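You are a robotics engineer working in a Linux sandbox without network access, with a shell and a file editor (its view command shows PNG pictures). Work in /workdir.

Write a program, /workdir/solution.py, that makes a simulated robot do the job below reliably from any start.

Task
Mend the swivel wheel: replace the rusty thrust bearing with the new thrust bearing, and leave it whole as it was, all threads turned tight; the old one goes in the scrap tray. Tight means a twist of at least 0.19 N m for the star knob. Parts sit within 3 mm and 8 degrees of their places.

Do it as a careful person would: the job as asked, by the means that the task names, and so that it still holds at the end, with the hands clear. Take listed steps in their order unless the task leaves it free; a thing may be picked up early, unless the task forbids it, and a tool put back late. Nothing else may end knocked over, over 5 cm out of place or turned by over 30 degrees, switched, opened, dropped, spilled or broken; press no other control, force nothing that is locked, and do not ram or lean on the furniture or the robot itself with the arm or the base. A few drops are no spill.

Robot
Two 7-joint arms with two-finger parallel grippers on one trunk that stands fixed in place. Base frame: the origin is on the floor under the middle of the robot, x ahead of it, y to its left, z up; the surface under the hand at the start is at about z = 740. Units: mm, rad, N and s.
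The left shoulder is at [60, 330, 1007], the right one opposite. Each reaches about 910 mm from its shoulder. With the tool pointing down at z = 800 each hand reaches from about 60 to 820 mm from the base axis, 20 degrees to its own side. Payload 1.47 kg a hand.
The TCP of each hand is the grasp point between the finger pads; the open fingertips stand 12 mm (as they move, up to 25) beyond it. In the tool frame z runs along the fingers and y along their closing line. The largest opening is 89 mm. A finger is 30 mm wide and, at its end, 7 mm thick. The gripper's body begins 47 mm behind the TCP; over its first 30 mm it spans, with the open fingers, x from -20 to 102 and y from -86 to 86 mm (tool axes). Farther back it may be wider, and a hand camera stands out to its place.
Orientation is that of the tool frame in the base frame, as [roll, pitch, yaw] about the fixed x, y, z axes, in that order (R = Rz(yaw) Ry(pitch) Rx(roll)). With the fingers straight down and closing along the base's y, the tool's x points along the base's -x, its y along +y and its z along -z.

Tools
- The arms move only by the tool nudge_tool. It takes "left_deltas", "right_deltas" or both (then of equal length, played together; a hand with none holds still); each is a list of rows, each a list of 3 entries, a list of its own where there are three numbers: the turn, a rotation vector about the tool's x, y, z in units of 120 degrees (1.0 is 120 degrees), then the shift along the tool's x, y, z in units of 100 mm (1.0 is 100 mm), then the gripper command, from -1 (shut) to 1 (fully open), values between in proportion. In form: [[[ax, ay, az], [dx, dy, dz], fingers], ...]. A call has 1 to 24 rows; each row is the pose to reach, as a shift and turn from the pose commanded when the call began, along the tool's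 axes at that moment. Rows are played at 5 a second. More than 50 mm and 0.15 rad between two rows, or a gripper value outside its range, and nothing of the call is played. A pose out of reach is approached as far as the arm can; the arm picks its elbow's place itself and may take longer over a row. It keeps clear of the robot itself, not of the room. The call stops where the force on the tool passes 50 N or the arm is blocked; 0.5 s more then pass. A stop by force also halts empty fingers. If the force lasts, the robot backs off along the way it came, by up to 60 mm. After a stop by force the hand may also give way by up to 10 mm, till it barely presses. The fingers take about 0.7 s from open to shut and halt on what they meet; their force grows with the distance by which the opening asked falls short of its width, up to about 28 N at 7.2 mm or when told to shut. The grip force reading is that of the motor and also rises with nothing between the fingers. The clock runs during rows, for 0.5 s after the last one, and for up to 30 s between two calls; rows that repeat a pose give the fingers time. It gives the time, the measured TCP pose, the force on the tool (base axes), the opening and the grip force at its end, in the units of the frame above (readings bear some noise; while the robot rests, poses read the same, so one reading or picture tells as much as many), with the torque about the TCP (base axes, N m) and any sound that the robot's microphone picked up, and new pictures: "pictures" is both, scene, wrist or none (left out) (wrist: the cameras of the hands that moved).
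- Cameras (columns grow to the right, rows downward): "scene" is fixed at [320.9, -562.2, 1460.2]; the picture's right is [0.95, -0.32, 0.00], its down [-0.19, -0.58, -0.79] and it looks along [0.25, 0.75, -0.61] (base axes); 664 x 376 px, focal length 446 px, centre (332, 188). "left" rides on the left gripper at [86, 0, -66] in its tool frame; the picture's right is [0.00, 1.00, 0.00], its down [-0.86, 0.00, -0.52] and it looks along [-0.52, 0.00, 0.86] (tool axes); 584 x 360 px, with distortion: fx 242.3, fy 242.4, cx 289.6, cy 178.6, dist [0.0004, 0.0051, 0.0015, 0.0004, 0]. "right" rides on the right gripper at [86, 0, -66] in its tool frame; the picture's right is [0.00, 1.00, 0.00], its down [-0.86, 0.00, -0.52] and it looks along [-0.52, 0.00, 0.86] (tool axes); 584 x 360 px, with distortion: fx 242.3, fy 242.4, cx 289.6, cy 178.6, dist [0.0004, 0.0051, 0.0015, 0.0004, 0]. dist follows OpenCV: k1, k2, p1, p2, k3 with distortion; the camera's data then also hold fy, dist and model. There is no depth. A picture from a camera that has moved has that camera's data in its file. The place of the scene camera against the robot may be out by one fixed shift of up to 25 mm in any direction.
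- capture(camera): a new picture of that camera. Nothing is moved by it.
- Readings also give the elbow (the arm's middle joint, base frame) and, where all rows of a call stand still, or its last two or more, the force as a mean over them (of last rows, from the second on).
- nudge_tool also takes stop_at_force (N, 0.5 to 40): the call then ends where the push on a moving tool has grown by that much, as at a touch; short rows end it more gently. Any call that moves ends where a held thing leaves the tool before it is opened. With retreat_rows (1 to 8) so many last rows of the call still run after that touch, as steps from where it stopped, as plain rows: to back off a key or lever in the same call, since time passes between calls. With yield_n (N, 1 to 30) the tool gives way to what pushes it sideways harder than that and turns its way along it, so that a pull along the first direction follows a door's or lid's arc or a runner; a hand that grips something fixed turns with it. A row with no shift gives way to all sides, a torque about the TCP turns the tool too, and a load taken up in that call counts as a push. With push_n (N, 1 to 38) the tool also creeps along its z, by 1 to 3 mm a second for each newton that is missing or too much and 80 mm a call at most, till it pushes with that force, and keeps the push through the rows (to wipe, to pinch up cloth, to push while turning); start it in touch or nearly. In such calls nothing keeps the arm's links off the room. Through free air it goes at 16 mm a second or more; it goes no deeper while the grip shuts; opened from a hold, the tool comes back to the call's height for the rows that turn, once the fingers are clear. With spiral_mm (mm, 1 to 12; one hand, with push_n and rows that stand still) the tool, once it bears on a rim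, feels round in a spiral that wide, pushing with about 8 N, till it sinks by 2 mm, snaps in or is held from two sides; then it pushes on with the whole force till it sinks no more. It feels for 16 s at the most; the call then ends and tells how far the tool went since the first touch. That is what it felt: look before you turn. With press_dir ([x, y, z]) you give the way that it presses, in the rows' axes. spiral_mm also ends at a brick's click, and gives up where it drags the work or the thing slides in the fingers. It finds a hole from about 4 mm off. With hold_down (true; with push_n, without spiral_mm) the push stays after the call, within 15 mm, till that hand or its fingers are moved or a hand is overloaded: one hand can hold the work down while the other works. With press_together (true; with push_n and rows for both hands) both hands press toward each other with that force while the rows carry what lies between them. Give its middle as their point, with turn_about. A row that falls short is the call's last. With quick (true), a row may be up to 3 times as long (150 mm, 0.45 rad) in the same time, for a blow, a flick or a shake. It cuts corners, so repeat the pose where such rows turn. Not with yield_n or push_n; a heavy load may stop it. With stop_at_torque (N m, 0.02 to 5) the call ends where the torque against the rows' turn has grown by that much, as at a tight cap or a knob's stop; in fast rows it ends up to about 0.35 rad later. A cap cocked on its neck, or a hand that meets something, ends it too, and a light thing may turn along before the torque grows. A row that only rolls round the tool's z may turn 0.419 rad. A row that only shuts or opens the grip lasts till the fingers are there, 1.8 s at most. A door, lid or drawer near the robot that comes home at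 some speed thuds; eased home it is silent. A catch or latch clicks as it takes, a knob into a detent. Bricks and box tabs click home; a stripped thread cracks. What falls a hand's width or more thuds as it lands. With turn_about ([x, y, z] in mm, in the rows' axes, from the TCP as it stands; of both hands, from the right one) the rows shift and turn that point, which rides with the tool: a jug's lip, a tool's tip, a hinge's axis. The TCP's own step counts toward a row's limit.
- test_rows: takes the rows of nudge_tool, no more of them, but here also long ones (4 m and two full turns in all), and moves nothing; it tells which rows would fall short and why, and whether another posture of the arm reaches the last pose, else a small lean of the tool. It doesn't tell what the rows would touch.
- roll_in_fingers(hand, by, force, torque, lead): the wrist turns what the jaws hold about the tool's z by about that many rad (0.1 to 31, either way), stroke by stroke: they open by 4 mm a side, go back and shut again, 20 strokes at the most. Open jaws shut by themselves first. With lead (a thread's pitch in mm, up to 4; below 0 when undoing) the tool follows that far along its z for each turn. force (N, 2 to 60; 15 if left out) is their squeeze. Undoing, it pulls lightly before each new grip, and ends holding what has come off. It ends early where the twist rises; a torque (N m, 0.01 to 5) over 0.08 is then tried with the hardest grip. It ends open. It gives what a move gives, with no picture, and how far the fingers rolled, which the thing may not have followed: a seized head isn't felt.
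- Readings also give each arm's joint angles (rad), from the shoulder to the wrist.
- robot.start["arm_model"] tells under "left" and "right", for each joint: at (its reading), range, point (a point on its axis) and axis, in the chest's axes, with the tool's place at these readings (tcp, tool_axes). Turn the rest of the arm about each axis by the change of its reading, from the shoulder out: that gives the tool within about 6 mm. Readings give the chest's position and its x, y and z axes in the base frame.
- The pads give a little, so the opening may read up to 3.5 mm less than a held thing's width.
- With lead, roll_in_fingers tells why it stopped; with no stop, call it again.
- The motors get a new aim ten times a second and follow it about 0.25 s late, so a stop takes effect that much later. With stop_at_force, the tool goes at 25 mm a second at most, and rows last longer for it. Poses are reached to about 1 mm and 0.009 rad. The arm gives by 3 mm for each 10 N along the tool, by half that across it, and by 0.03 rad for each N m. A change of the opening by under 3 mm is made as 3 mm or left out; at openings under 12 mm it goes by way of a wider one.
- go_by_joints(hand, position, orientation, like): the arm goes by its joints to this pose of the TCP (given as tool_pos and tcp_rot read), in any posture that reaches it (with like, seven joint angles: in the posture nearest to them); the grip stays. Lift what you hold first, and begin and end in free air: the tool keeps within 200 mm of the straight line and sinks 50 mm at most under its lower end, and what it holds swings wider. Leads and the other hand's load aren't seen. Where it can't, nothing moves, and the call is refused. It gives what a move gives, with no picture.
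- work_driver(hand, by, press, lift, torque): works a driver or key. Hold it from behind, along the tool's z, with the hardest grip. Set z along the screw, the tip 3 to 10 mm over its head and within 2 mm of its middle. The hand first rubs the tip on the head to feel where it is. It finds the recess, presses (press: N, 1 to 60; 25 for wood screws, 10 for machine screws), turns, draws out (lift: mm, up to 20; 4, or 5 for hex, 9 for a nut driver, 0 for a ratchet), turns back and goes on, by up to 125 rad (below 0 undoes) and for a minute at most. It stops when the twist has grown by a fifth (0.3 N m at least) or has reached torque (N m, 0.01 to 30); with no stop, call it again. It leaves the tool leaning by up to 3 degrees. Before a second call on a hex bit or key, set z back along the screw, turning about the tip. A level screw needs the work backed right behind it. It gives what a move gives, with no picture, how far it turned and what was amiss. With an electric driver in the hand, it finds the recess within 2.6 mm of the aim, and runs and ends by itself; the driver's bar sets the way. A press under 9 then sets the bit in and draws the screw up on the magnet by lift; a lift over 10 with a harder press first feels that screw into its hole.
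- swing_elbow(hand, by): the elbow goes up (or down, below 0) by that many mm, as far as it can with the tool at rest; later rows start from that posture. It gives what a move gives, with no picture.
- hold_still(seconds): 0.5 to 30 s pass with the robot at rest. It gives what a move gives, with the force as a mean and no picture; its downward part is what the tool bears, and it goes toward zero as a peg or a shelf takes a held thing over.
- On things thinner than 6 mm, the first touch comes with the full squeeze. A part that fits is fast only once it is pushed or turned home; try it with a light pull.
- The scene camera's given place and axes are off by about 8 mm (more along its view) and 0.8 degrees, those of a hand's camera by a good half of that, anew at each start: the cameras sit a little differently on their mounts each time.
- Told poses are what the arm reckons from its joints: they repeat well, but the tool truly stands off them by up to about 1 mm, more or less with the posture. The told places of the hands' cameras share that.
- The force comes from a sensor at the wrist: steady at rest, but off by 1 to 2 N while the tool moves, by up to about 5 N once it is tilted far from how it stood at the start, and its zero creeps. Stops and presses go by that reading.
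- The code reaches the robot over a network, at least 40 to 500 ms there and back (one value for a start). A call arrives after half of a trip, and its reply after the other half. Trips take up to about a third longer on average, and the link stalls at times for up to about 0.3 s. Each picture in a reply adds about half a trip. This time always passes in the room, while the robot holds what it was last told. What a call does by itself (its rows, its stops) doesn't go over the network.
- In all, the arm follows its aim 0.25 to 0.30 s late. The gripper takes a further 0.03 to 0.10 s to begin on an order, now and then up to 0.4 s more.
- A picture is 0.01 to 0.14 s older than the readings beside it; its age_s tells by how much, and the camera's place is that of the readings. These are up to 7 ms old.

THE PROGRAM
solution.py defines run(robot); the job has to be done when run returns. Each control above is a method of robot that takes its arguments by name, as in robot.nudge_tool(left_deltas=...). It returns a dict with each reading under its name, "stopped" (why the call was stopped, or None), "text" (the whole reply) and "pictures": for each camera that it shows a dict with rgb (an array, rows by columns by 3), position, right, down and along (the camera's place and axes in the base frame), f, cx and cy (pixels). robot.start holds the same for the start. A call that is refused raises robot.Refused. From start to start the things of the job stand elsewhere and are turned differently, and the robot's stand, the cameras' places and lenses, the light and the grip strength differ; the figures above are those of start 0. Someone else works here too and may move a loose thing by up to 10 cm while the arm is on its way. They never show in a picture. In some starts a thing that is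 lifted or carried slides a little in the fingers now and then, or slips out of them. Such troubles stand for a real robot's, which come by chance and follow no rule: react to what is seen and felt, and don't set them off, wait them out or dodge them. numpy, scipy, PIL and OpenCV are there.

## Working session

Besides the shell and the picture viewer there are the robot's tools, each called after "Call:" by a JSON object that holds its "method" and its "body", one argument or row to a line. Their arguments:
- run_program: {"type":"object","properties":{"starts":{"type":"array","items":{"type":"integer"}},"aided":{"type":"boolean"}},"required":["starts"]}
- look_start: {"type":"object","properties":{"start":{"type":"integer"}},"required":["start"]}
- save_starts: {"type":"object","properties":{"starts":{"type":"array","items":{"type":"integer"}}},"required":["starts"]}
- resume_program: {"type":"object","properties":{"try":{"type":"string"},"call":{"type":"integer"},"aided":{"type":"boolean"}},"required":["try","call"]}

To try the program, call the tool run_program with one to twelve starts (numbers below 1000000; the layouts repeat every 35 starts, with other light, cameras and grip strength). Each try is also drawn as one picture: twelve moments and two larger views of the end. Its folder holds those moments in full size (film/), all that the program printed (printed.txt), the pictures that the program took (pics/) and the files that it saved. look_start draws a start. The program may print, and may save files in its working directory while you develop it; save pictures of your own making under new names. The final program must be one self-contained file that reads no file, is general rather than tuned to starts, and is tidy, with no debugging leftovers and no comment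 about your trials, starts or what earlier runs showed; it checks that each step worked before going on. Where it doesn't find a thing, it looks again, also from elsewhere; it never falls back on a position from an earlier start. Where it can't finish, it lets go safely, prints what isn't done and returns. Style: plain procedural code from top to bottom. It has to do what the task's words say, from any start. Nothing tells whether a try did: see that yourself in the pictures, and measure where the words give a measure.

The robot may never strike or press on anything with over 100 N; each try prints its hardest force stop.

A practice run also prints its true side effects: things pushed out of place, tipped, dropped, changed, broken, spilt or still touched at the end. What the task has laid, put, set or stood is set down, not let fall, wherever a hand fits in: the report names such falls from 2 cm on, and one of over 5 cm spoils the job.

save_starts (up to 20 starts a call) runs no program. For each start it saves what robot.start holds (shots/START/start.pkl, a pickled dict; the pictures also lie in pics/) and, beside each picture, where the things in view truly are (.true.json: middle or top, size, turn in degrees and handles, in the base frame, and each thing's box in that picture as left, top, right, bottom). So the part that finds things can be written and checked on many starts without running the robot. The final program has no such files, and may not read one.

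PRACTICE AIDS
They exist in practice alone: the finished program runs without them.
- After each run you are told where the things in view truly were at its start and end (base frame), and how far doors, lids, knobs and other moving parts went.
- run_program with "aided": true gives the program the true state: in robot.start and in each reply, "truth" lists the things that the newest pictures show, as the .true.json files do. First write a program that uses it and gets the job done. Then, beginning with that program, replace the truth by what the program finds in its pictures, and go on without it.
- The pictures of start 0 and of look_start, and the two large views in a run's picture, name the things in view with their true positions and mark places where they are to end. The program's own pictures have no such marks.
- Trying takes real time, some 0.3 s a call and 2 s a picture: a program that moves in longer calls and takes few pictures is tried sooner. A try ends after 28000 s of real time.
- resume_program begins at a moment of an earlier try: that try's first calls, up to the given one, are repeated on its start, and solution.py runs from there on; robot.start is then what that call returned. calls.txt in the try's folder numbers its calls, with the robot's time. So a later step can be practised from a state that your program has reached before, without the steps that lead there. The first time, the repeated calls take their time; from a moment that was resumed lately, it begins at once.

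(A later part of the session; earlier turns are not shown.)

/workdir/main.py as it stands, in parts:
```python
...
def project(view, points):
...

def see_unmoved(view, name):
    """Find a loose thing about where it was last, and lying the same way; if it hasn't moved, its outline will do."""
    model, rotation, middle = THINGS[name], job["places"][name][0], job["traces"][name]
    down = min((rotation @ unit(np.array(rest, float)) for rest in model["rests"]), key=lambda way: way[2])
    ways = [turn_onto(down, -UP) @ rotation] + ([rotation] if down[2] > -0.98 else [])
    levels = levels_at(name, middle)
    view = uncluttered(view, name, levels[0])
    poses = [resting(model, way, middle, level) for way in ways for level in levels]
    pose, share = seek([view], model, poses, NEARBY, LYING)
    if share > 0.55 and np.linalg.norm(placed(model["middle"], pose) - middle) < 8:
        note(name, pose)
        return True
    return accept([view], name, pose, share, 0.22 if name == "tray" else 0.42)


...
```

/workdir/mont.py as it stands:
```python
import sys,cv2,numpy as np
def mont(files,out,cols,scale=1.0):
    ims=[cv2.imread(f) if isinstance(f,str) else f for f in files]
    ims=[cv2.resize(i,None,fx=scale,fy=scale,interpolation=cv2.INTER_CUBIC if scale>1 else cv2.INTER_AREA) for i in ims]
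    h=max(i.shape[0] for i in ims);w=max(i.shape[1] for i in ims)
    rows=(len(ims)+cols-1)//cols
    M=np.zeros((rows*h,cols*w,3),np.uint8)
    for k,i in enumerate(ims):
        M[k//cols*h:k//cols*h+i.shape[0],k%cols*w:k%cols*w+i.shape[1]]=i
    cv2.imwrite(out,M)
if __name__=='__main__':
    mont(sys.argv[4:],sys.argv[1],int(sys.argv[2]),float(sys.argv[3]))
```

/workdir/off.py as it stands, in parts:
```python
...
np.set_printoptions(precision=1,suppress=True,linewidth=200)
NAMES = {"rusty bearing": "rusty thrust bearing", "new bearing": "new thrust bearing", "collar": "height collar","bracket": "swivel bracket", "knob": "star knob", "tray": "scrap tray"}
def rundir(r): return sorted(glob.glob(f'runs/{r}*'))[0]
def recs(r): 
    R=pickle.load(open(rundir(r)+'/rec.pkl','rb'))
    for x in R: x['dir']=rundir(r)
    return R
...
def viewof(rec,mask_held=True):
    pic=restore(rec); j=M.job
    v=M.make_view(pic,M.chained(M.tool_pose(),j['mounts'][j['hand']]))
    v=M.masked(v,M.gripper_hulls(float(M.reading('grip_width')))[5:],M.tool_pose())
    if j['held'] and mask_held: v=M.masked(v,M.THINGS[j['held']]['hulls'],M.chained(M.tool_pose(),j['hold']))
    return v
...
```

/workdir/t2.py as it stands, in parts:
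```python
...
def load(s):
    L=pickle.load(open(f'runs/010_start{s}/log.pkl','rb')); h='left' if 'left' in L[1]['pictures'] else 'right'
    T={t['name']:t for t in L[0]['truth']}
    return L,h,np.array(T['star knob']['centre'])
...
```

View /workdir/runs/024_start200/film.png

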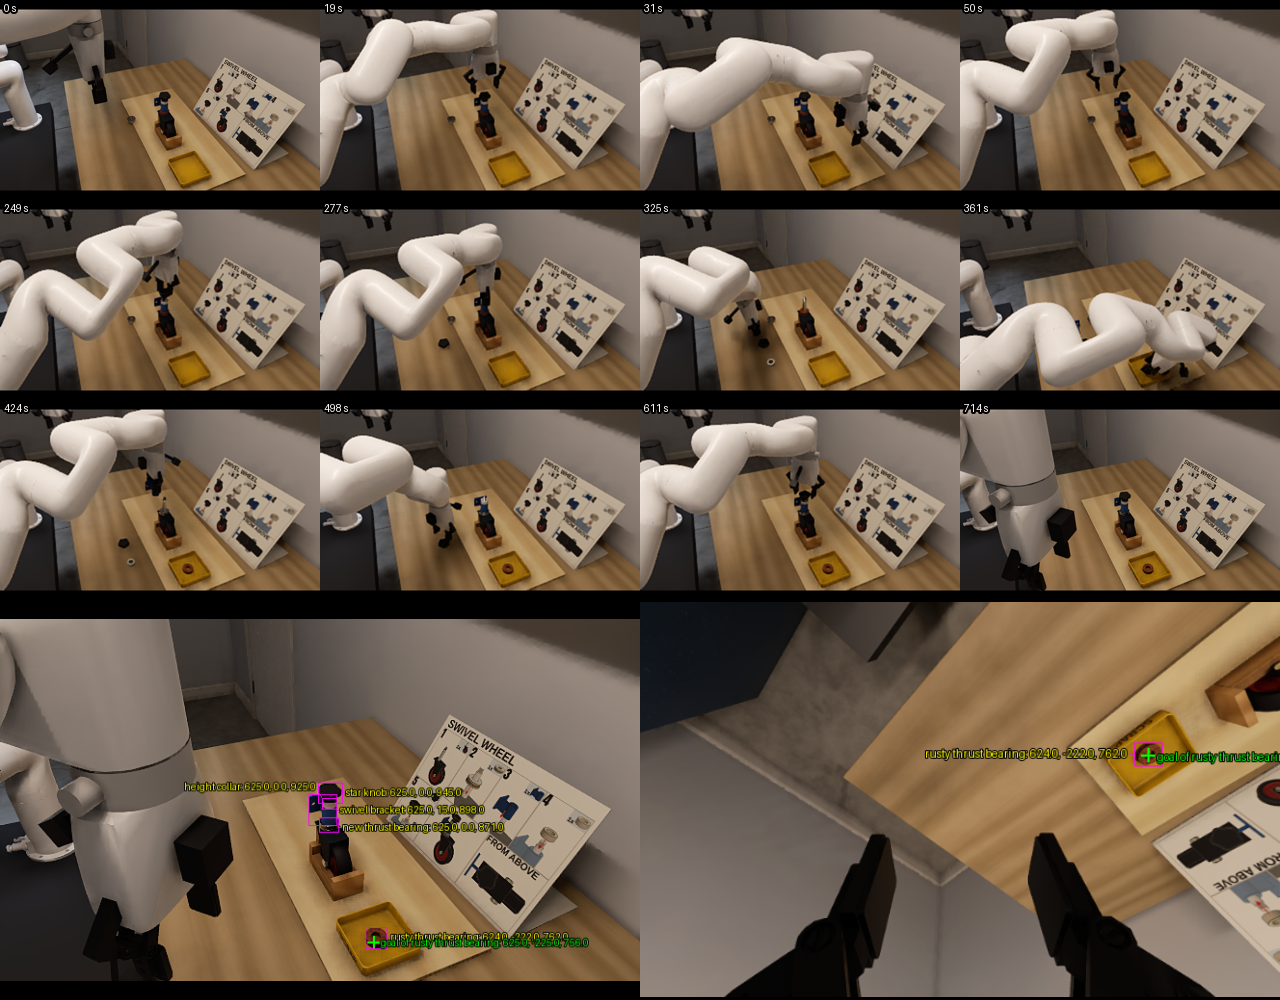

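```bash
cd /workdir && cat > t27.py <<'E'
from off import *
import glob
found={}
for d in sorted(glob.glob('runs/02[03]_*')+glob.glob('runs/019_*')):
    run=d.split('/')[1]
    for r in recs(run):
        if r['f']=='see_unmoved' and r['args'][0] in('new bearing','collar','rusty bearing'):
            n=r['args'][0]; t=r['truth'].get(NAMES[n])
            if t and t['tilt'] in (0,180): found.setdefault((n,t['tilt']),[]).append(r)
rows=[]
for n in ('new bearing','collar'):
    flipped=found.get((n,180),[]); runs=[]
    ims=[]
    for r in flipped:
        if r['dir'] in runs or len(runs)>=3: continue
        same=[q for q in found[(n,0)] if q['dir']==r['dir']] or found[(n,0)]
        runs.append(r['dir'])
        for q,lab in ((same[0],'up'),(r,'flipped')):
            v=viewof(q); px=M.project(v,np.array(q['truth'][NAMES[n]]['centre'],float)); x0,y0=np.clip(px-50,0,[484,260]).astype(int)
            im=cv2.resize((255*(v['rgb'][y0:y0+100,x0:x0+100,::-1]/255)**0.7).astype(np.uint8),(210,210),interpolation=cv2.INTER_CUBIC)
            cv2.putText(im,f"{n[:6]} {lab}",(3,14),0,0.5,(255,255,255)); ims.append(im)
    while len(ims)<6: ims.append(np.zeros((210,210,3),np.uint8))
    rows.append(np.hstack(ims))
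cv2.imwrite('v/a.png',np.vstack(rows))
E
python3 t27.py; python3 -c "
import cv2
im=cv2.imread('/workdir/start0/pics/000_scene.png'); print(im.shape)"; cat shots/0/pics/*scene.true.json | python3 -c "
import json,sys
j=json.load(sys.stdin); j=j if isinstance(j,list) else j.get('things',j)
for t in j: print({k:v for k,v in t.items() if k!='box'})" | cut -c1-260
```

```text
(376, 664, 3)
{'name': 'new thrust bearing', 'centre': [594.0, 264.0, 758.0], 'size': [40.0, 40.0, 12.0], 'yaw': -144.0, 'tilt': 0, 'foot_top_z': [752.0, 764.0]}
{'name': 'swivel bracket', 'centre': [575.0, 115.0, 898.0], 'size': [59.0, 56.0, 42.0], 'yaw': -90.0, 'tilt': 0, 'foot_top_z': [877.0, 919.0]}
{'name': 'height collar', 'centre': [575.0, 100.0, 925.0], 'size': [30.0, 30.0, 12.0], 'yaw': -90.0, 'tilt': 0, 'foot_top_z': [919.0, 931.0]}
{'name': 'star knob', 'centre': [575.0, 100.0, 945.0], 'size': [46.0, 44.0, 26.0], 'yaw': -90.0, 'tilt': 0, 'foot_top_z': [932.0, 958.0]}
{'name': 'rusty thrust bearing', 'centre': [575.0, 100.0, 871.0], 'size': [40.0, 40.0, 12.0], 'yaw': -90.0, 'tilt': 0, 'foot_top_z': [865.0, 877.0]}
{'name': 'scrap', 'top': [575.0, -125.0, 756.0], 'size': [114.0, 114.0], 'yaw': -90.0}
{'name': 'swivel wheel fork', 'centre': [575.0, 68.0, 848.0], 'size': [116.0, 58.0, 192.0], 'yaw': -90.0, 'tilt': 0, 'foot_top_z': [752.0, 944.0]}
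```

View /workdir/v/a.png

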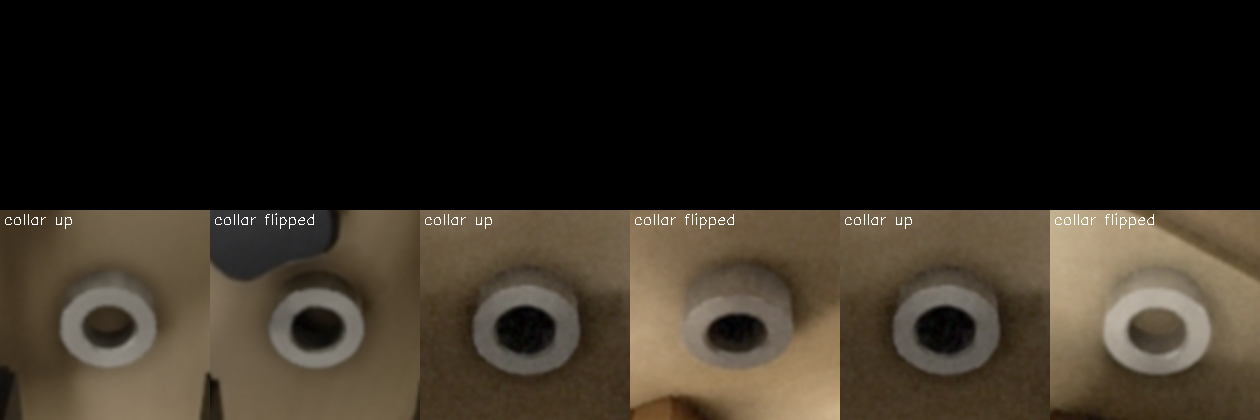

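Call:
{"method": "run_program", "body": {
  "starts": [350,351,353,355,356,358,360,361,363,364,365,367]
}}

```text
start 350: the program ran to its end; ended at 737 s after 217 calls; force stops 0; side effects: none; picture: runs/025_start350/film.png
truly, at the start (base frame, mm): new thrust bearing middle [594.0, 264.0, 758.0], turned -144.0 degrees; swivel bracket middle [575.0, 115.0, 898.0], turned -90.0 degrees; height collar middle [575.0, 100.0, 925.0], turned -90.0 degrees; star knob middle [575.0, 100.0, 945.0], turned -90.0 degrees; rusty thrust bearing middle [575.0, 100.0, 871.0], turned -90.0 degrees; scrap top [575.0, -125.0, 756.0], turned -90.0 degrees; swivel wheel fork middle [575.0, 68.0, 848.0], turned -90.0 degrees; scrap tray middle [575.0, -125.0, 766.0], turned -90.0 degrees
truly, at the end (base frame, mm): new thrust bearing middle [575.0, 100.0, 871.0], turned -147.0 degrees; swivel bracket middle [575.0, 115.0, 898.0], turned -91.0 degrees; height collar middle [575.0, 100.0, 925.0], turned -97.0 degrees; star knob middle [575.0, 100.0, 945.0], turned 148.0 degrees; rusty thrust bearing middle [574.0, -127.0, 762.0], turned -90.0 degrees; scrap top [575.0, -125.0, 756.0], turned -90.0 degrees
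The new bearing is in, the knob is tight, and the rusty bearing is in the tray.

start 351: the program ran to its end; ended at 720 s after 228 calls; force stops 0; side effects: none; picture: runs/025_start351/film.png
truly, at the start (base frame, mm): new thrust bearing middle [505.0, 0.0, 758.0], turned -109.0 degrees; swivel bracket middle [575.0, 15.0, 898.0], turned -90.0 degrees; height collar middle [575.0, 0.0, 925.0], turned -90.0 degrees; star knob middle [575.0, 0.0, 945.0], turned -90.0 degrees; rusty thrust bearing middle [575.0, 0.0, 871.0], turned -90.0 degrees; scrap top [575.0, -225.0, 756.0], turned -90.0 degrees; swivel wheel fork middle [575.0, -32.0, 848.0], turned -90.0 degrees; scrap tray middle [575.0, -225.0, 766.0], turned -90.0 degrees
truly, at the end (base frame, mm): new thrust bearing middle [575.0, 0.0, 871.0], turned -123.0 degrees; swivel bracket middle [575.0, 15.0, 898.0], turned -89.0 degrees; height collar middle [575.0, 0.0, 925.0], turned -90.0 degrees; star knob middle [575.0, 0.0, 945.0], turned 62.0 degrees; rusty thrust bearing middle [576.0, -223.0, 762.0], turned 46.0 degrees; scrap top [575.0, -225.0, 756.0], turned -90.0 degrees
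The new bearing is in, the knob is tight, and the rusty bearing is in the tray.

start 353: the program ran to its end; ended at 736 s after 230 calls; force stops 0; side effects: none; picture: runs/025_start353/film.png
truly, at the start (base frame, mm): new thrust bearing middle [575.0, 171.0, 758.0], turned -127.0 degrees; swivel bracket middle [575.0, 115.0, 898.0], turned -90.0 degrees; height collar middle [575.0, 100.0, 925.0], turned -90.0 degrees; star knob middle [575.0, 100.0, 945.0], turned -90.0 degrees; rusty thrust bearing middle [575.0, 100.0, 871.0], turned -90.0 degrees; scrap top [575.0, -125.0, 756.0], turned -90.0 degrees
truly, at the end (base frame, mm): new thrust bearing middle [575.0, 100.0, 871.0], turned -143.0 degrees; swivel bracket middle [575.0, 114.0, 898.0], turned -90.0 degrees; height collar middle [575.0, 100.0, 925.0], turned -72.0 degrees; star knob middle [575.0, 100.0, 945.0], turned 145.0 degrees; rusty thrust bearing middle [572.0, -129.0, 762.0], turned -105.0 degrees; scrap top [575.0, -125.0, 756.0], turned -90.0 degrees
The new bearing is in, the knob is tight, and the rusty bearing is in the tray.

start 355: the program ran to its end; ended at 789 s after 258 calls; force stops 0; side effects: none; picture: runs/025_start355/film.png
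truly, at the start (base frame, mm): new thrust bearing middle [516.0, 201.0, 758.0], turned 131.0 degrees; swivel bracket middle [625.0, 65.0, 898.0], turned -90.0 degrees; height collar middle [625.0, 50.0, 925.0], turned -90.0 degrees; star knob middle [625.0, 50.0, 945.0], turned -90.0 degrees; rusty thrust bearing middle [625.0, 50.0, 871.0], turned -90.0 degrees; scrap top [625.0, -175.0, 756.0], turned -90.0 degrees
truly, at the end (base frame, mm): new thrust bearing middle [625.0, 50.0, 871.0], turned 154.0 degrees; swivel bracket middle [625.0, 64.0, 898.0], turned -90.0 degrees; height collar middle [625.0, 50.0, 925.0], turned -91.0 degrees; star knob middle [625.0, 50.0, 945.0], turned 145.0 degrees; rusty thrust bearing middle [623.0, -177.0, 762.0], turned -120.0 degrees; scrap top [625.0, -175.0, 756.0], turned -90.0 degrees
The new bearing is in, the knob is tight, and the rusty bearing is in the tray.

start 356: the program ran to its end; ended at 772 s after 212 calls; force stops 0; side effects: none; picture: runs/025_start356/film.png
truly, at the start (base frame, mm): new thrust bearing middle [610.0, 85.0, 758.0], turned -63.0 degrees; swivel bracket middle [575.0, -35.0, 898.0], turned -90.0 degrees; height collar middle [575.0, -50.0, 925.0], turned -90.0 degrees; star knob middle [575.0, -50.0, 945.0], turned -90.0 degrees; rusty thrust bearing middle [575.0, -50.0, 871.0], turned -90.0 degrees; scrap top [575.0, -275.0, 756.0], turned -90.0 degrees; swivel wheel fork middle [575.0, -82.0, 848.0], turned -90.0 degrees
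truly, at the end (base frame, mm): new thrust bearing middle [575.0, -50.0, 871.0], turned -68.0 degrees; swivel bracket middle [574.0, -36.0, 898.0], turned -86.0 degrees; height collar middle [575.0, -50.0, 925.0], turned -91.0 degrees; star knob middle [575.0, -50.0, 945.0], turned -120.0 degrees; rusty thrust bearing middle [578.0, -278.0, 762.0], turned -89.0 degrees; scrap top [575.0, -275.0, 756.0], turned -90.0 degrees
The new bearing is in, the knob is tight, and the rusty bearing is in the tray.

start 358: the program ran to its end; ended at 781 s after 256 calls; force stops 0; side effects: none; picture: runs/025_start358/film.png
truly, at the start (base frame, mm): new thrust bearing middle [604.0, 54.0, 758.0], turned 40.0 degrees; swivel bracket middle [675.0, 65.0, 898.0], turned -90.0 degrees; height collar middle [675.0, 50.0, 925.0], turned -90.0 degrees; star knob middle [675.0, 50.0, 945.0], turned -90.0 degrees; rusty thrust bearing middle [675.0, 50.0, 871.0], turned -90.0 degrees; scrap top [675.0, -175.0, 756.0], turned -90.0 degrees
truly, at the end (base frame, mm): new thrust bearing middle [675.0, 50.0, 871.0], turned 59.0 degrees; swivel bracket middle [675.0, 64.0, 898.0], turned -90.0 degrees; height collar middle [675.0, 50.0, 925.0], turned -90.0 degrees; star knob middle [675.0, 50.0, 945.0], turned -33.0 degrees; rusty thrust bearing middle [676.0, -172.0, 762.0], turned -150.0 degrees; scrap top [675.0, -175.0, 756.0], turned -90.0 degrees
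The new bearing is in, the knob is tight, and the rusty bearing is in the tray.

start 360: the program ran to its end; ended at 698 s after 225 calls; force stops 0; side effects: none; picture: runs/025_start360/film.png
truly, at the start (base frame, mm): new thrust bearing middle [571.0, 19.0, 758.0], turned 95.0 degrees; swivel bracket middle [575.0, -35.0, 898.0], turned -90.0 degrees; height collar middle [575.0, -50.0, 925.0], turned -90.0 degrees; star knob middle [575.0, -50.0, 945.0], turned -90.0 degrees; rusty thrust bearing middle [575.0, -50.0, 871.0], turned -90.0 degrees; scrap top [575.0, -275.0, 756.0], turned -90.0 degrees
truly, at the end (base frame, mm): new thrust bearing middle [575.0, -50.0, 871.0], turned 95.0 degrees; swivel bracket middle [575.0, -36.0, 898.0], turned -91.0 degrees; height collar middle [575.0, -51.0, 925.0], turned -106.0 degrees; star knob middle [575.0, -50.0, 945.0], turned -120.0 degrees; rusty thrust bearing middle [577.0, -276.0, 762.0], turned -90.0 degrees; scrap top [575.0, -275.0, 756.0], turned -90.0 degrees
The new bearing is in, the knob is tight, and the rusty bearing is in the tray.

start 361: the program ran to its end; ended at 790 s after 256 calls; force stops 0; side effects: none; picture: runs/025_start361/film.png
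truly, at the start (base frame, mm): new thrust bearing middle [517.0, 56.0, 758.0], turned -85.0 degrees; swivel bracket middle [625.0, 15.0, 898.0], turned -90.0 degrees; height collar middle [625.0, 0.0, 925.0], turned -90.0 degrees; star knob middle [625.0, 0.0, 945.0], turned -90.0 degrees; rusty thrust bearing middle [625.0, 0.0, 871.0], turned -90.0 degrees; scrap top [625.0, -225.0, 756.0], turned -90.0 degrees
truly, at the end (base frame, mm): new thrust bearing middle [626.0, 0.0, 871.0], turned -79.0 degrees; swivel bracket middle [627.0, 15.0, 898.0], turned -94.0 degrees; height collar middle [626.0, 0.0, 925.0], turned -89.0 degrees; star knob middle [626.0, 0.0, 945.0], turned -126.0 degrees; rusty thrust bearing middle [624.0, -223.0, 762.0], turned 60.0 degrees; scrap top [625.0, -225.0, 756.0], turned -90.0 degrees
The new bearing is in, the knob is tight, and the rusty bearing is in the tray.

start 363: the program ran to its end; ended at 839 s after 281 calls; force stops 0; side effects: none; picture: runs/025_start363/film.png
truly, at the start (base frame, mm): new thrust bearing middle [500.0, -62.0, 758.0], turned -32.0 degrees; swivel bracket middle [575.0, 15.0, 898.0], turned -90.0 degrees; height collar middle [575.0, 0.0, 925.0], turned -90.0 degrees; star knob middle [575.0, 0.0, 945.0], turned -90.0 degrees; rusty thrust bearing middle [575.0, 0.0, 871.0], turned -90.0 degrees; scrap top [575.0, -225.0, 756.0], turned -90.0 degrees; swivel wheel fork middle [575.0, -32.0, 848.0], turned -90.0 degrees
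truly, at the end (base frame, mm): new thrust bearing middle [576.0, 1.0, 871.0], turned -50.0 degrees; swivel bracket middle [575.0, 15.0, 898.0], turned -90.0 degrees; height collar middle [575.0, 0.0, 925.0], turned -89.0 degrees; star knob middle [575.0, 0.0, 945.0], turned 62.0 degrees; rusty thrust bearing middle [578.0, -225.0, 762.0], turned 151.0 degrees; scrap top [575.0, -225.0, 756.0], turned -90.0 degrees
The new bearing is in, the knob is tight, and the rusty bearing is in the tray.

start 364: the program ran to its end; ended at 745 s after 230 calls; force stops 0; side effects: none; picture: runs/025_start364/film.png
truly, at the start (base frame, mm): new thrust bearing middle [479.0, 252.0, 758.0], turned -125.0 degrees; swivel bracket middle [575.0, 65.0, 898.0], turned -90.0 degrees; height collar middle [575.0, 50.0, 925.0], turned -90.0 degrees; star knob middle [575.0, 50.0, 945.0], turned -90.0 degrees; rusty thrust bearing middle [575.0, 50.0, 871.0], turned -90.0 degrees; scrap top [575.0, -175.0, 756.0], turned -90.0 degrees
truly, at the end (base frame, mm): new thrust bearing middle [575.0, 50.0, 871.0], turned -120.0 degrees; swivel bracket middle [575.0, 64.0, 898.0], turned -90.0 degrees; height collar middle [575.0, 50.0, 925.0], turned -106.0 degrees; star knob middle [575.0, 50.0, 945.0], turned -109.0 degrees; rusty thrust bearing middle [573.0, -174.0, 762.0], turned -120.0 degrees; scrap top [575.0, -175.0, 756.0], turned -90.0 degrees
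Trying again: the fingers missed the collar.
The new bearing is in, the knob is tight, and the rusty bearing is in the tray.

start 365: the program ran to its end; ended at 776 s after 232 calls; force stops 0; side effects: none; picture: runs/025_start365/film.png
truly, at the start (base frame, mm): new thrust bearing middle [559.0, 235.0, 758.0], turned -29.0 degrees; swivel bracket middle [575.0, 65.0, 898.0], turned -90.0 degrees; height collar middle [575.0, 50.0, 925.0], turned -90.0 degrees; star knob middle [575.0, 50.0, 945.0], turned -90.0 degrees; rusty thrust bearing middle [575.0, 50.0, 871.0], turned -90.0 degrees; scrap top [575.0, -175.0, 756.0], turned -90.0 degrees; swivel wheel fork middle [575.0, 18.0, 848.0], turned -90.0 degrees
truly, at the end (base frame, mm): new thrust bearing middle [575.0, 50.0, 871.0], turned -31.0 degrees; swivel bracket middle [575.0, 64.0, 898.0], turned -90.0 degrees; height collar middle [575.0, 49.0, 925.0], turned -90.0 degrees; star knob middle [575.0, 50.0, 945.0], turned 143.0 degrees; rusty thrust bearing middle [573.0, -174.0, 762.0], turned -120.0 degrees; scrap top [575.0, -175.0, 756.0], turned -90.0 degrees
The new bearing is in, the knob is tight, and the rusty bearing is in the tray.

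start 367: the program ran to its end; ended at 742 s after 230 calls; force stops 0; side effects: none; picture: runs/025_start367/film.png
truly, at the start (base frame, mm): new thrust bearing middle [602.0, 323.0, 758.0], turned -72.0 degrees; swivel bracket middle [575.0, 165.0, 898.0], turned -90.0 degrees; height collar middle [575.0, 150.0, 925.0], turned -90.0 degrees; star knob middle [575.0, 150.0, 945.0], turned -90.0 degrees; rusty thrust bearing middle [575.0, 150.0, 871.0], turned -90.0 degrees; scrap top [575.0, -75.0, 756.0], turned -90.0 degrees
truly, at the end (base frame, mm): new thrust bearing middle [575.0, 150.0, 871.0], turned -68.0 degrees; swivel bracket middle [575.0, 164.0, 898.0], turned -91.0 degrees; height collar middle [575.0, 150.0, 925.0], turned -104.0 degrees; star knob middle [575.0, 150.0, 945.0], turned 153.0 degrees; rusty thrust bearing middle [572.0, -78.0, 762.0], turned -90.0 degrees; scrap top [575.0, -75.0, 756.0], turned -90.0 degrees
Trying again: the rusty bearing slipped out of the fingers.
The new bearing is in, the knob is tight, and the rusty bearing is in the tray.
```

Call:
{"method": "run_program", "body": {
  "starts": [368,369,370,372,373,374,376,379,381,382,384]
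}}

```text
start 368: the program ran to its end; ended at 767 s after 236 calls; force stops 0; side effects: none; picture: runs/026_start368/film.png
truly, at the start (base frame, mm): new thrust bearing middle [502.0, -12.0, 758.0], turned 142.0 degrees; swivel bracket middle [575.0, 15.0, 898.0], turned -90.0 degrees; height collar middle [575.0, 0.0, 925.0], turned -90.0 degrees; star knob middle [575.0, 0.0, 945.0], turned -90.0 degrees; rusty thrust bearing middle [575.0, 0.0, 871.0], turned -90.0 degrees; scrap top [575.0, -225.0, 756.0], turned -90.0 degrees
truly, at the end (base frame, mm): new thrust bearing middle [575.0, 0.0, 871.0], turned 154.0 degrees; swivel bracket middle [575.0, 14.0, 898.0], turned -90.0 degrees; height collar middle [576.0, 0.0, 925.0], turned -90.0 degrees; star knob middle [575.0, 0.0, 945.0], turned 64.0 degrees; rusty thrust bearing middle [580.0, -224.0, 762.0], turned 151.0 degrees; scrap top [575.0, -225.0, 756.0], turned -90.0 degrees
The new bearing is in, the knob is tight, and the rusty bearing is in the tray.

start 369: the program ran to its end; ended at 744 s after 230 calls; force stops 0; side effects: none; picture: runs/026_start369/film.png
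truly, at the start (base frame, mm): new thrust bearing middle [557.0, 68.0, 758.0], turned 32.0 degrees; swivel bracket middle [575.0, 15.0, 898.0], turned -90.0 degrees; height collar middle [575.0, 0.0, 925.0], turned -90.0 degrees; star knob middle [575.0, 0.0, 945.0], turned -90.0 degrees; rusty thrust bearing middle [575.0, 0.0, 871.0], turned -90.0 degrees; scrap top [575.0, -225.0, 756.0], turned -90.0 degrees; swivel wheel fork middle [575.0, -32.0, 848.0], turned -90.0 degrees
truly, at the end (base frame, mm): new thrust bearing middle [575.0, 0.0, 871.0], turned 108.0 degrees; swivel bracket middle [575.0, 15.0, 898.0], turned -89.0 degrees; height collar middle [575.0, 0.0, 925.0], turned -92.0 degrees; star knob middle [575.0, 0.0, 945.0], turned 63.0 degrees; rusty thrust bearing middle [576.0, -222.0, 762.0], turned 45.0 degrees; scrap top [575.0, -225.0, 756.0], turned -90.0 degrees
The new bearing is in, the knob is tight, and the rusty bearing is in the tray.

start 370: the program ran to its end; ended at 687 s after 215 calls; force stops 0; side effects: none; picture: runs/026_start370/film.png
truly, at the start (base frame, mm): new thrust bearing middle [532.0, 321.0, 758.0], turned -149.0 degrees; swivel bracket middle [575.0, 115.0, 898.0], turned -90.0 degrees; height collar middle [575.0, 100.0, 925.0], turned -90.0 degrees; star knob middle [575.0, 100.0, 945.0], turned -90.0 degrees; rusty thrust bearing middle [575.0, 100.0, 871.0], turned -90.0 degrees; scrap top [575.0, -125.0, 756.0], turned -90.0 degrees; swivel wheel fork middle [575.0, 68.0, 848.0], turned -90.0 degrees; scrap tray middle [575.0, -125.0, 766.0], turned -90.0 degrees
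truly, at the end (base frame, mm): new thrust bearing middle [575.0, 100.0, 871.0], turned -149.0 degrees; swivel bracket middle [575.0, 114.0, 898.0], turned -91.0 degrees; height collar middle [575.0, 100.0, 925.0], turned -103.0 degrees; star knob middle [575.0, 100.0, 945.0], turned 146.0 degrees; rusty thrust bearing middle [572.0, -127.0, 762.0], turned -104.0 degrees; scrap top [575.0, -125.0, 756.0], turned -90.0 degrees
The new bearing is in, the knob is tight, and the rusty bearing is in the tray.

start 372: the program ran to its end; ended at 754 s after 224 calls; force stops 0; side effects: none; picture: runs/026_start372/film.png
truly, at the start (base frame, mm): new thrust bearing middle [583.0, 113.0, 758.0], turned 152.0 degrees; swivel bracket middle [675.0, 165.0, 898.0], turned -90.0 degrees; height collar middle [675.0, 150.0, 925.0], turned -90.0 degrees; star knob middle [675.0, 150.0, 945.0], turned -90.0 degrees; rusty thrust bearing middle [675.0, 150.0, 871.0], turned -90.0 degrees; scrap top [675.0, -75.0, 756.0], turned -90.0 degrees
truly, at the end (base frame, mm): new thrust bearing middle [675.0, 150.0, 871.0], turned 162.0 degrees; swivel bracket middle [675.0, 164.0, 898.0], turned -91.0 degrees; height collar middle [675.0, 150.0, 925.0], turned -107.0 degrees; star knob middle [675.0, 150.0, 945.0], turned 154.0 degrees; rusty thrust bearing middle [673.0, -78.0, 762.0], turned -105.0 degrees; scrap top [675.0, -75.0, 756.0], turned -90.0 degrees
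The new bearing is in, the knob is tight, and the rusty bearing is in the tray.

start 373: the program ran to its end; ended at 722 s after 221 calls; force stops 0; side effects: none; picture: runs/026_start373/film.png
truly, at the start (base frame, mm): new thrust bearing middle [497.0, -70.0, 758.0], turned -39.0 degrees; swivel bracket middle [575.0, -35.0, 898.0], turned -90.0 degrees; height collar middle [575.0, -50.0, 925.0], turned -90.0 degrees; star knob middle [575.0, -50.0, 945.0], turned -90.0 degrees; rusty thrust bearing middle [575.0, -50.0, 871.0], turned -90.0 degrees; scrap top [575.0, -275.0, 756.0], turned -90.0 degrees; swivel wheel fork middle [575.0, -82.0, 848.0], turned -90.0 degrees
truly, at the end (base frame, mm): new thrust bearing middle [575.0, -50.0, 871.0], turned -54.0 degrees; swivel bracket middle [575.0, -35.0, 898.0], turned -89.0 degrees; height collar middle [575.0, -50.0, 925.0], turned -88.0 degrees; star knob middle [575.0, -50.0, 945.0], turned -121.0 degrees; rusty thrust bearing middle [578.0, -277.0, 762.0], turned -90.0 degrees; scrap top [575.0, -275.0, 756.0], turned -90.0 degrees
The new bearing is in, the knob is tight, and the rusty bearing is in the tray.

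start 374: the program ran to its end; ended at 658 s after 155 calls; force stops 0; side effects: none; picture: runs/026_start374/film.png
truly, at the start (base frame, mm): new thrust bearing middle [551.0, 193.0, 758.0], turned 15.0 degrees; swivel bracket middle [625.0, 65.0, 898.0], turned -90.0 degrees; height collar middle [625.0, 50.0, 925.0], turned -90.0 degrees; star knob middle [625.0, 50.0, 945.0], turned -90.0 degrees; rusty thrust bearing middle [625.0, 50.0, 871.0], turned -90.0 degrees; scrap top [625.0, -175.0, 756.0], turned -90.0 degrees; swivel wheel fork middle [625.0, 18.0, 848.0], turned -90.0 degrees
truly, at the end (base frame, mm): new thrust bearing middle [551.0, 193.0, 758.0], turned 16.0 degrees; swivel bracket middle [624.0, 64.0, 898.0], turned -89.0 degrees; height collar middle [625.0, 50.0, 925.0], turned -89.0 degrees; star knob middle [625.0, 50.0, 956.0], turned 67.0 degrees; rusty thrust bearing middle [625.0, 50.0, 871.0], turned -89.0 degrees; scrap top [625.0, -175.0, 756.0], turned -90.0 degrees
Trying again: the knob didn't come off: the twist at the wrist rose to the torque asked for.
Trying again: the knob didn't come off: the twist at the wrist rose to the torque asked for.
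Trying again: the knob didn't come off: the twist at the wrist rose to the torque asked for.
Trying again: the knob didn't come off: the twist at the wrist rose to the torque asked for.
Trying again: the knob didn't come off: the twist at the wrist rose to the torque asked for.
Trying again: the knob didn't come off: the twist at the wrist rose to the torque asked for.
Trying again: the knob didn't come off: the twist at the wrist rose to the torque asked for.
Trying again: the knob didn't come off: the twist at the wrist rose to the torque asked for.
Trying again: the knob didn't come off: the twist at the wrist rose to the torque asked for.
Trying again: the knob didn't come off: the twist at the wrist rose to the torque asked for.
Trying again: the knob didn't come off: the twist at the wrist rose to the torque asked for.
Trying again: the knob didn't come off: the twist at the wrist rose to the torque asked for.
Trying again: the knob didn't come off: the twist at the wrist rose to the torque asked for.
Trying again: the knob didn't come off: the twist at the wrist rose to the torque asked for.
Stopped: the knob couldn't be brought to the table. Not done: knob to the table, collar to the table, bracket to the table, rusty bearing to the tray, new bearing to the stem, bracket to the stem, collar to the stem, knob to the stem, tightening the knob.

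start 376: the program ran to its end; ended at 711 s after 226 calls; force stops 0; side effects: none; picture: runs/026_start376/film.png
truly, at the start (base frame, mm): new thrust bearing middle [641.0, 297.0, 758.0], turned 144.0 degrees; swivel bracket middle [625.0, 115.0, 898.0], turned -90.0 degrees; height collar middle [625.0, 100.0, 925.0], turned -90.0 degrees; star knob middle [625.0, 100.0, 945.0], turned -90.0 degrees; rusty thrust bearing middle [625.0, 100.0, 871.0], turned -90.0 degrees; scrap top [625.0, -125.0, 756.0], turned -90.0 degrees; swivel wheel fork middle [625.0, 68.0, 848.0], turned -90.0 degrees
truly, at the end (base frame, mm): new thrust bearing middle [625.0, 100.0, 871.0], turned 145.0 degrees; swivel bracket middle [625.0, 114.0, 898.0], turned -90.0 degrees; height collar middle [625.0, 100.0, 925.0], turned -88.0 degrees; star knob middle [625.0, 100.0, 945.0], turned 150.0 degrees; rusty thrust bearing middle [623.0, -128.0, 762.0], turned -105.0 degrees; scrap top [625.0, -125.0, 756.0], turned -90.0 degrees
The new bearing is in, the knob is tight, and the rusty bearing is in the tray.

start 379: the program ran to its end; ended at 731 s after 229 calls; force stops 0; side effects: none; picture: runs/026_start379/film.png
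truly, at the start (base frame, mm): new thrust bearing middle [606.0, 25.0, 758.0], turned 175.0 degrees; swivel bracket middle [575.0, -35.0, 898.0], turned -90.0 degrees; height collar middle [575.0, -50.0, 925.0], turned -90.0 degrees; star knob middle [575.0, -50.0, 945.0], turned -90.0 degrees; rusty thrust bearing middle [575.0, -50.0, 871.0], turned -90.0 degrees; scrap top [575.0, -275.0, 756.0], turned -90.0 degrees; swivel wheel fork middle [575.0, -82.0, 848.0], turned -90.0 degrees; scrap tray middle [575.0, -275.0, 766.0], turned -90.0 degrees
truly, at the end (base frame, mm): new thrust bearing middle [575.0, -49.0, 871.0], turned 175.0 degrees; swivel bracket middle [576.0, -35.0, 898.0], turned -91.0 degrees; height collar middle [576.0, -50.0, 925.0], turned -105.0 degrees; star knob middle [575.0, -49.0, 945.0], turned 59.0 degrees; rusty thrust bearing middle [577.0, -278.0, 762.0], turned -90.0 degrees; scrap top [575.0, -275.0, 756.0], turned -90.0 degrees
The new bearing is in, the knob is tight, and the rusty bearing is in the tray.

start 381: the program ran to its end; ended at 762 s after 220 calls; force stops 0; side effects: none; picture: runs/026_start381/film.png
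truly, at the start (base frame, mm): new thrust bearing middle [562.0, 160.0, 758.0], turned 37.0 degrees; swivel bracket middle [625.0, 15.0, 898.0], turned -90.0 degrees; height collar middle [625.0, 0.0, 925.0], turned -90.0 degrees; star knob middle [625.0, 0.0, 945.0], turned -90.0 degrees; rusty thrust bearing middle [625.0, 0.0, 871.0], turned -90.0 degrees; scrap top [625.0, -225.0, 756.0], turned -90.0 degrees; swivel wheel fork middle [625.0, -32.0, 848.0], turned -90.0 degrees
truly, at the end (base frame, mm): new thrust bearing middle [625.0, 0.0, 871.0], turned 71.0 degrees; swivel bracket middle [625.0, 14.0, 898.0], turned -90.0 degrees; height collar middle [625.0, 0.0, 925.0], turned -90.0 degrees; star knob middle [625.0, 0.0, 945.0], turned 56.0 degrees; rusty thrust bearing middle [631.0, -223.0, 762.0], turned -120.0 degrees; scrap top [625.0, -225.0, 756.0], turned -90.0 degrees
The new bearing is in, the knob is tight, and the rusty bearing is in the tray.

start 382: the program ran to its end; ended at 742 s after 239 calls; force stops 0; side effects: none; picture: runs/026_start382/film.png
truly, at the start (base frame, mm): new thrust bearing middle [651.0, 217.0, 758.0], turned -84.0 degrees; swivel bracket middle [625.0, 115.0, 898.0], turned -90.0 degrees; height collar middle [625.0, 100.0, 925.0], turned -90.0 degrees; star knob middle [625.0, 100.0, 945.0], turned -90.0 degrees; rusty thrust bearing middle [625.0, 100.0, 871.0], turned -90.0 degrees; scrap top [625.0, -125.0, 756.0], turned -90.0 degrees
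truly, at the end (base frame, mm): new thrust bearing middle [625.0, 100.0, 871.0], turned -80.0 degrees; swivel bracket middle [625.0, 114.0, 898.0], turned -91.0 degrees; height collar middle [625.0, 100.0, 925.0], turned -93.0 degrees; star knob middle [625.0, 100.0, 945.0], turned 150.0 degrees; rusty thrust bearing middle [623.0, -128.0, 762.0], turned -105.0 degrees; scrap top [625.0, -125.0, 756.0], turned -90.0 degrees
The new bearing is in, the knob is tight, and the rusty bearing is in the tray.

start 384: the program ran to its end; ended at 857 s after 295 calls; force stops 0; side effects: none; picture: runs/026_start384/film.png
truly, at the start (base frame, mm): new thrust bearing middle [614.0, 175.0, 758.0], turned 106.0 degrees; swivel bracket middle [575.0, 115.0, 898.0], turned -90.0 degrees; height collar middle [575.0, 100.0, 925.0], turned -90.0 degrees; star knob middle [575.0, 100.0, 945.0], turned -90.0 degrees; rusty thrust bearing middle [575.0, 100.0, 871.0], turned -90.0 degrees; scrap top [575.0, -125.0, 756.0], turned -90.0 degrees; swivel wheel fork middle [575.0, 68.0, 848.0], turned -90.0 degrees
truly, at the end (base frame, mm): new thrust bearing middle [575.0, 100.0, 871.0], turned -95.0 degrees; swivel bracket middle [575.0, 114.0, 898.0], turned -90.0 degrees; height collar middle [575.0, 100.0, 925.0], turned -87.0 degrees; star knob middle [575.0, 100.0, 945.0], turned -32.0 degrees; rusty thrust bearing middle [574.0, -127.0, 762.0], turned -105.0 degrees; scrap top [575.0, -125.0, 756.0], turned -90.0 degrees
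Trying again: the new bearing slipped out of the fingers.
Trying again: the new bearing slipped out of the fingers.
The new bearing is in, the knob is tight, and the rusty bearing is in the tray.
```

```bash
cd /workdir && cmp main.py solution.py && cmp main.py main_v8.py && ls runs/026_start374 && cat runs/026_start374/printed.txt && head -60 runs/026_start374/calls.txt
```

```text
calls.txt
film
film.png
pics
printed.txt
solution.py
Trying again: the knob didn't come off: the twist at the wrist rose to the torque asked for.
Trying again: the knob didn't come off: the twist at the wrist rose to the torque asked for.
Trying again: the knob didn't come off: the twist at the wrist rose to the torque asked for.
Trying again: the knob didn't come off: the twist at the wrist rose to the torque asked for.
Trying again: the knob didn't come off: the twist at the wrist rose to the torque asked for.
Trying again: the knob didn't come off: the twist at the wrist rose to the torque asked for.
Trying again: the knob didn't come off: the twist at the wrist rose to the torque asked for.
Trying again: the knob didn't come off: the twist at the wrist rose to the torque asked for.
Trying again: the knob didn't come off: the twist at the wrist rose to the torque asked for.
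Trying again: the knob didn't come off: the twist at the wrist rose to the torque asked for.
Trying again: the knob didn't come off: the twist at the wrist rose to the torque asked for.
Trying again: the knob didn't come off: the twist at the wrist rose to the torque asked for.
Trying again: the knob didn't come off: the twist at the wrist rose to the torque asked for.
Trying again: the knob didn't come off: the twist at the wrist rose to the torque asked for.
Stopped: the knob couldn't be brought to the table. Not done: knob to the table, collar to the table, bracket to the table, rusty bearing to the tray, new bearing to the stem, bracket to the stem, collar to the stem, knob to the stem, tightening the knob.
1 3.2 s nudge_tool
2 4.8 s go_by_joints
3 6.0 s nudge_tool
4 7.5 s nudge_tool
5 8.8 s nudge_tool
6 10.5 s nudge_tool
7 11.7 s nudge_tool
8 15.1 s nudge_tool
9 16.3 s nudge_tool
10 18.9 s nudge_tool
11 20.9 s nudge_tool
12 24.9 s nudge_tool
13 26.1 s nudge_tool
14 30.1 s nudge_tool
15 31.2 s nudge_tool
16 33.9 s swing_elbow
17 36.4 s nudge_tool
18 38.5 s nudge_tool
19 40.4 s nudge_tool
20 45.7 s nudge_tool
21 47.4 s nudge_tool
22 48.8 s nudge_tool
23 51.0 s nudge_tool
24 53.1 s nudge_tool
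25 54.7 s nudge_tool
26 55.8 s nudge_tool
27 59.9 s nudge_tool
28 61.2 s nudge_tool
29 62.5 s nudge_tool
30 63.8 s nudge_tool
31 65.4 s nudge_tool
32 66.5 s nudge_tool
33 70.3 s nudge_tool
34 73.0 s nudge_tool
35 74.4 s nudge_tool
36 75.5 s nudge_tool
37 77.5 s nudge_tool
38 79.5 s nudge_tool
39 81.0 s nudge_tool
40 83.2 s nudge_tool
41 84.3 s nudge_tool
42 153.5 s roll_in_fingers
43 155.1 s nudge_tool
44 217.4 s roll_in_fingers
45 219.1 s nudge_tool
46 281.7 s roll_in_fingers
47 282.9 s nudge_tool
48 304.8 s roll_in_fingers
49 306.1 s nudge_tool
50 308.1 s nudge_tool
51 309.6 s nudge_tool
52 310.8 s nudge_tool
53 312.7 s nudge_tool
54 314.9 s nudge_tool
55 316.0 s nudge_tool
56 330.4 s roll_in_fingers
57 331.7 s nudge_tool
58 333.6 s nudge_tool
59 335.2 s nudge_tool
60 336.5 s nudge_tool
```

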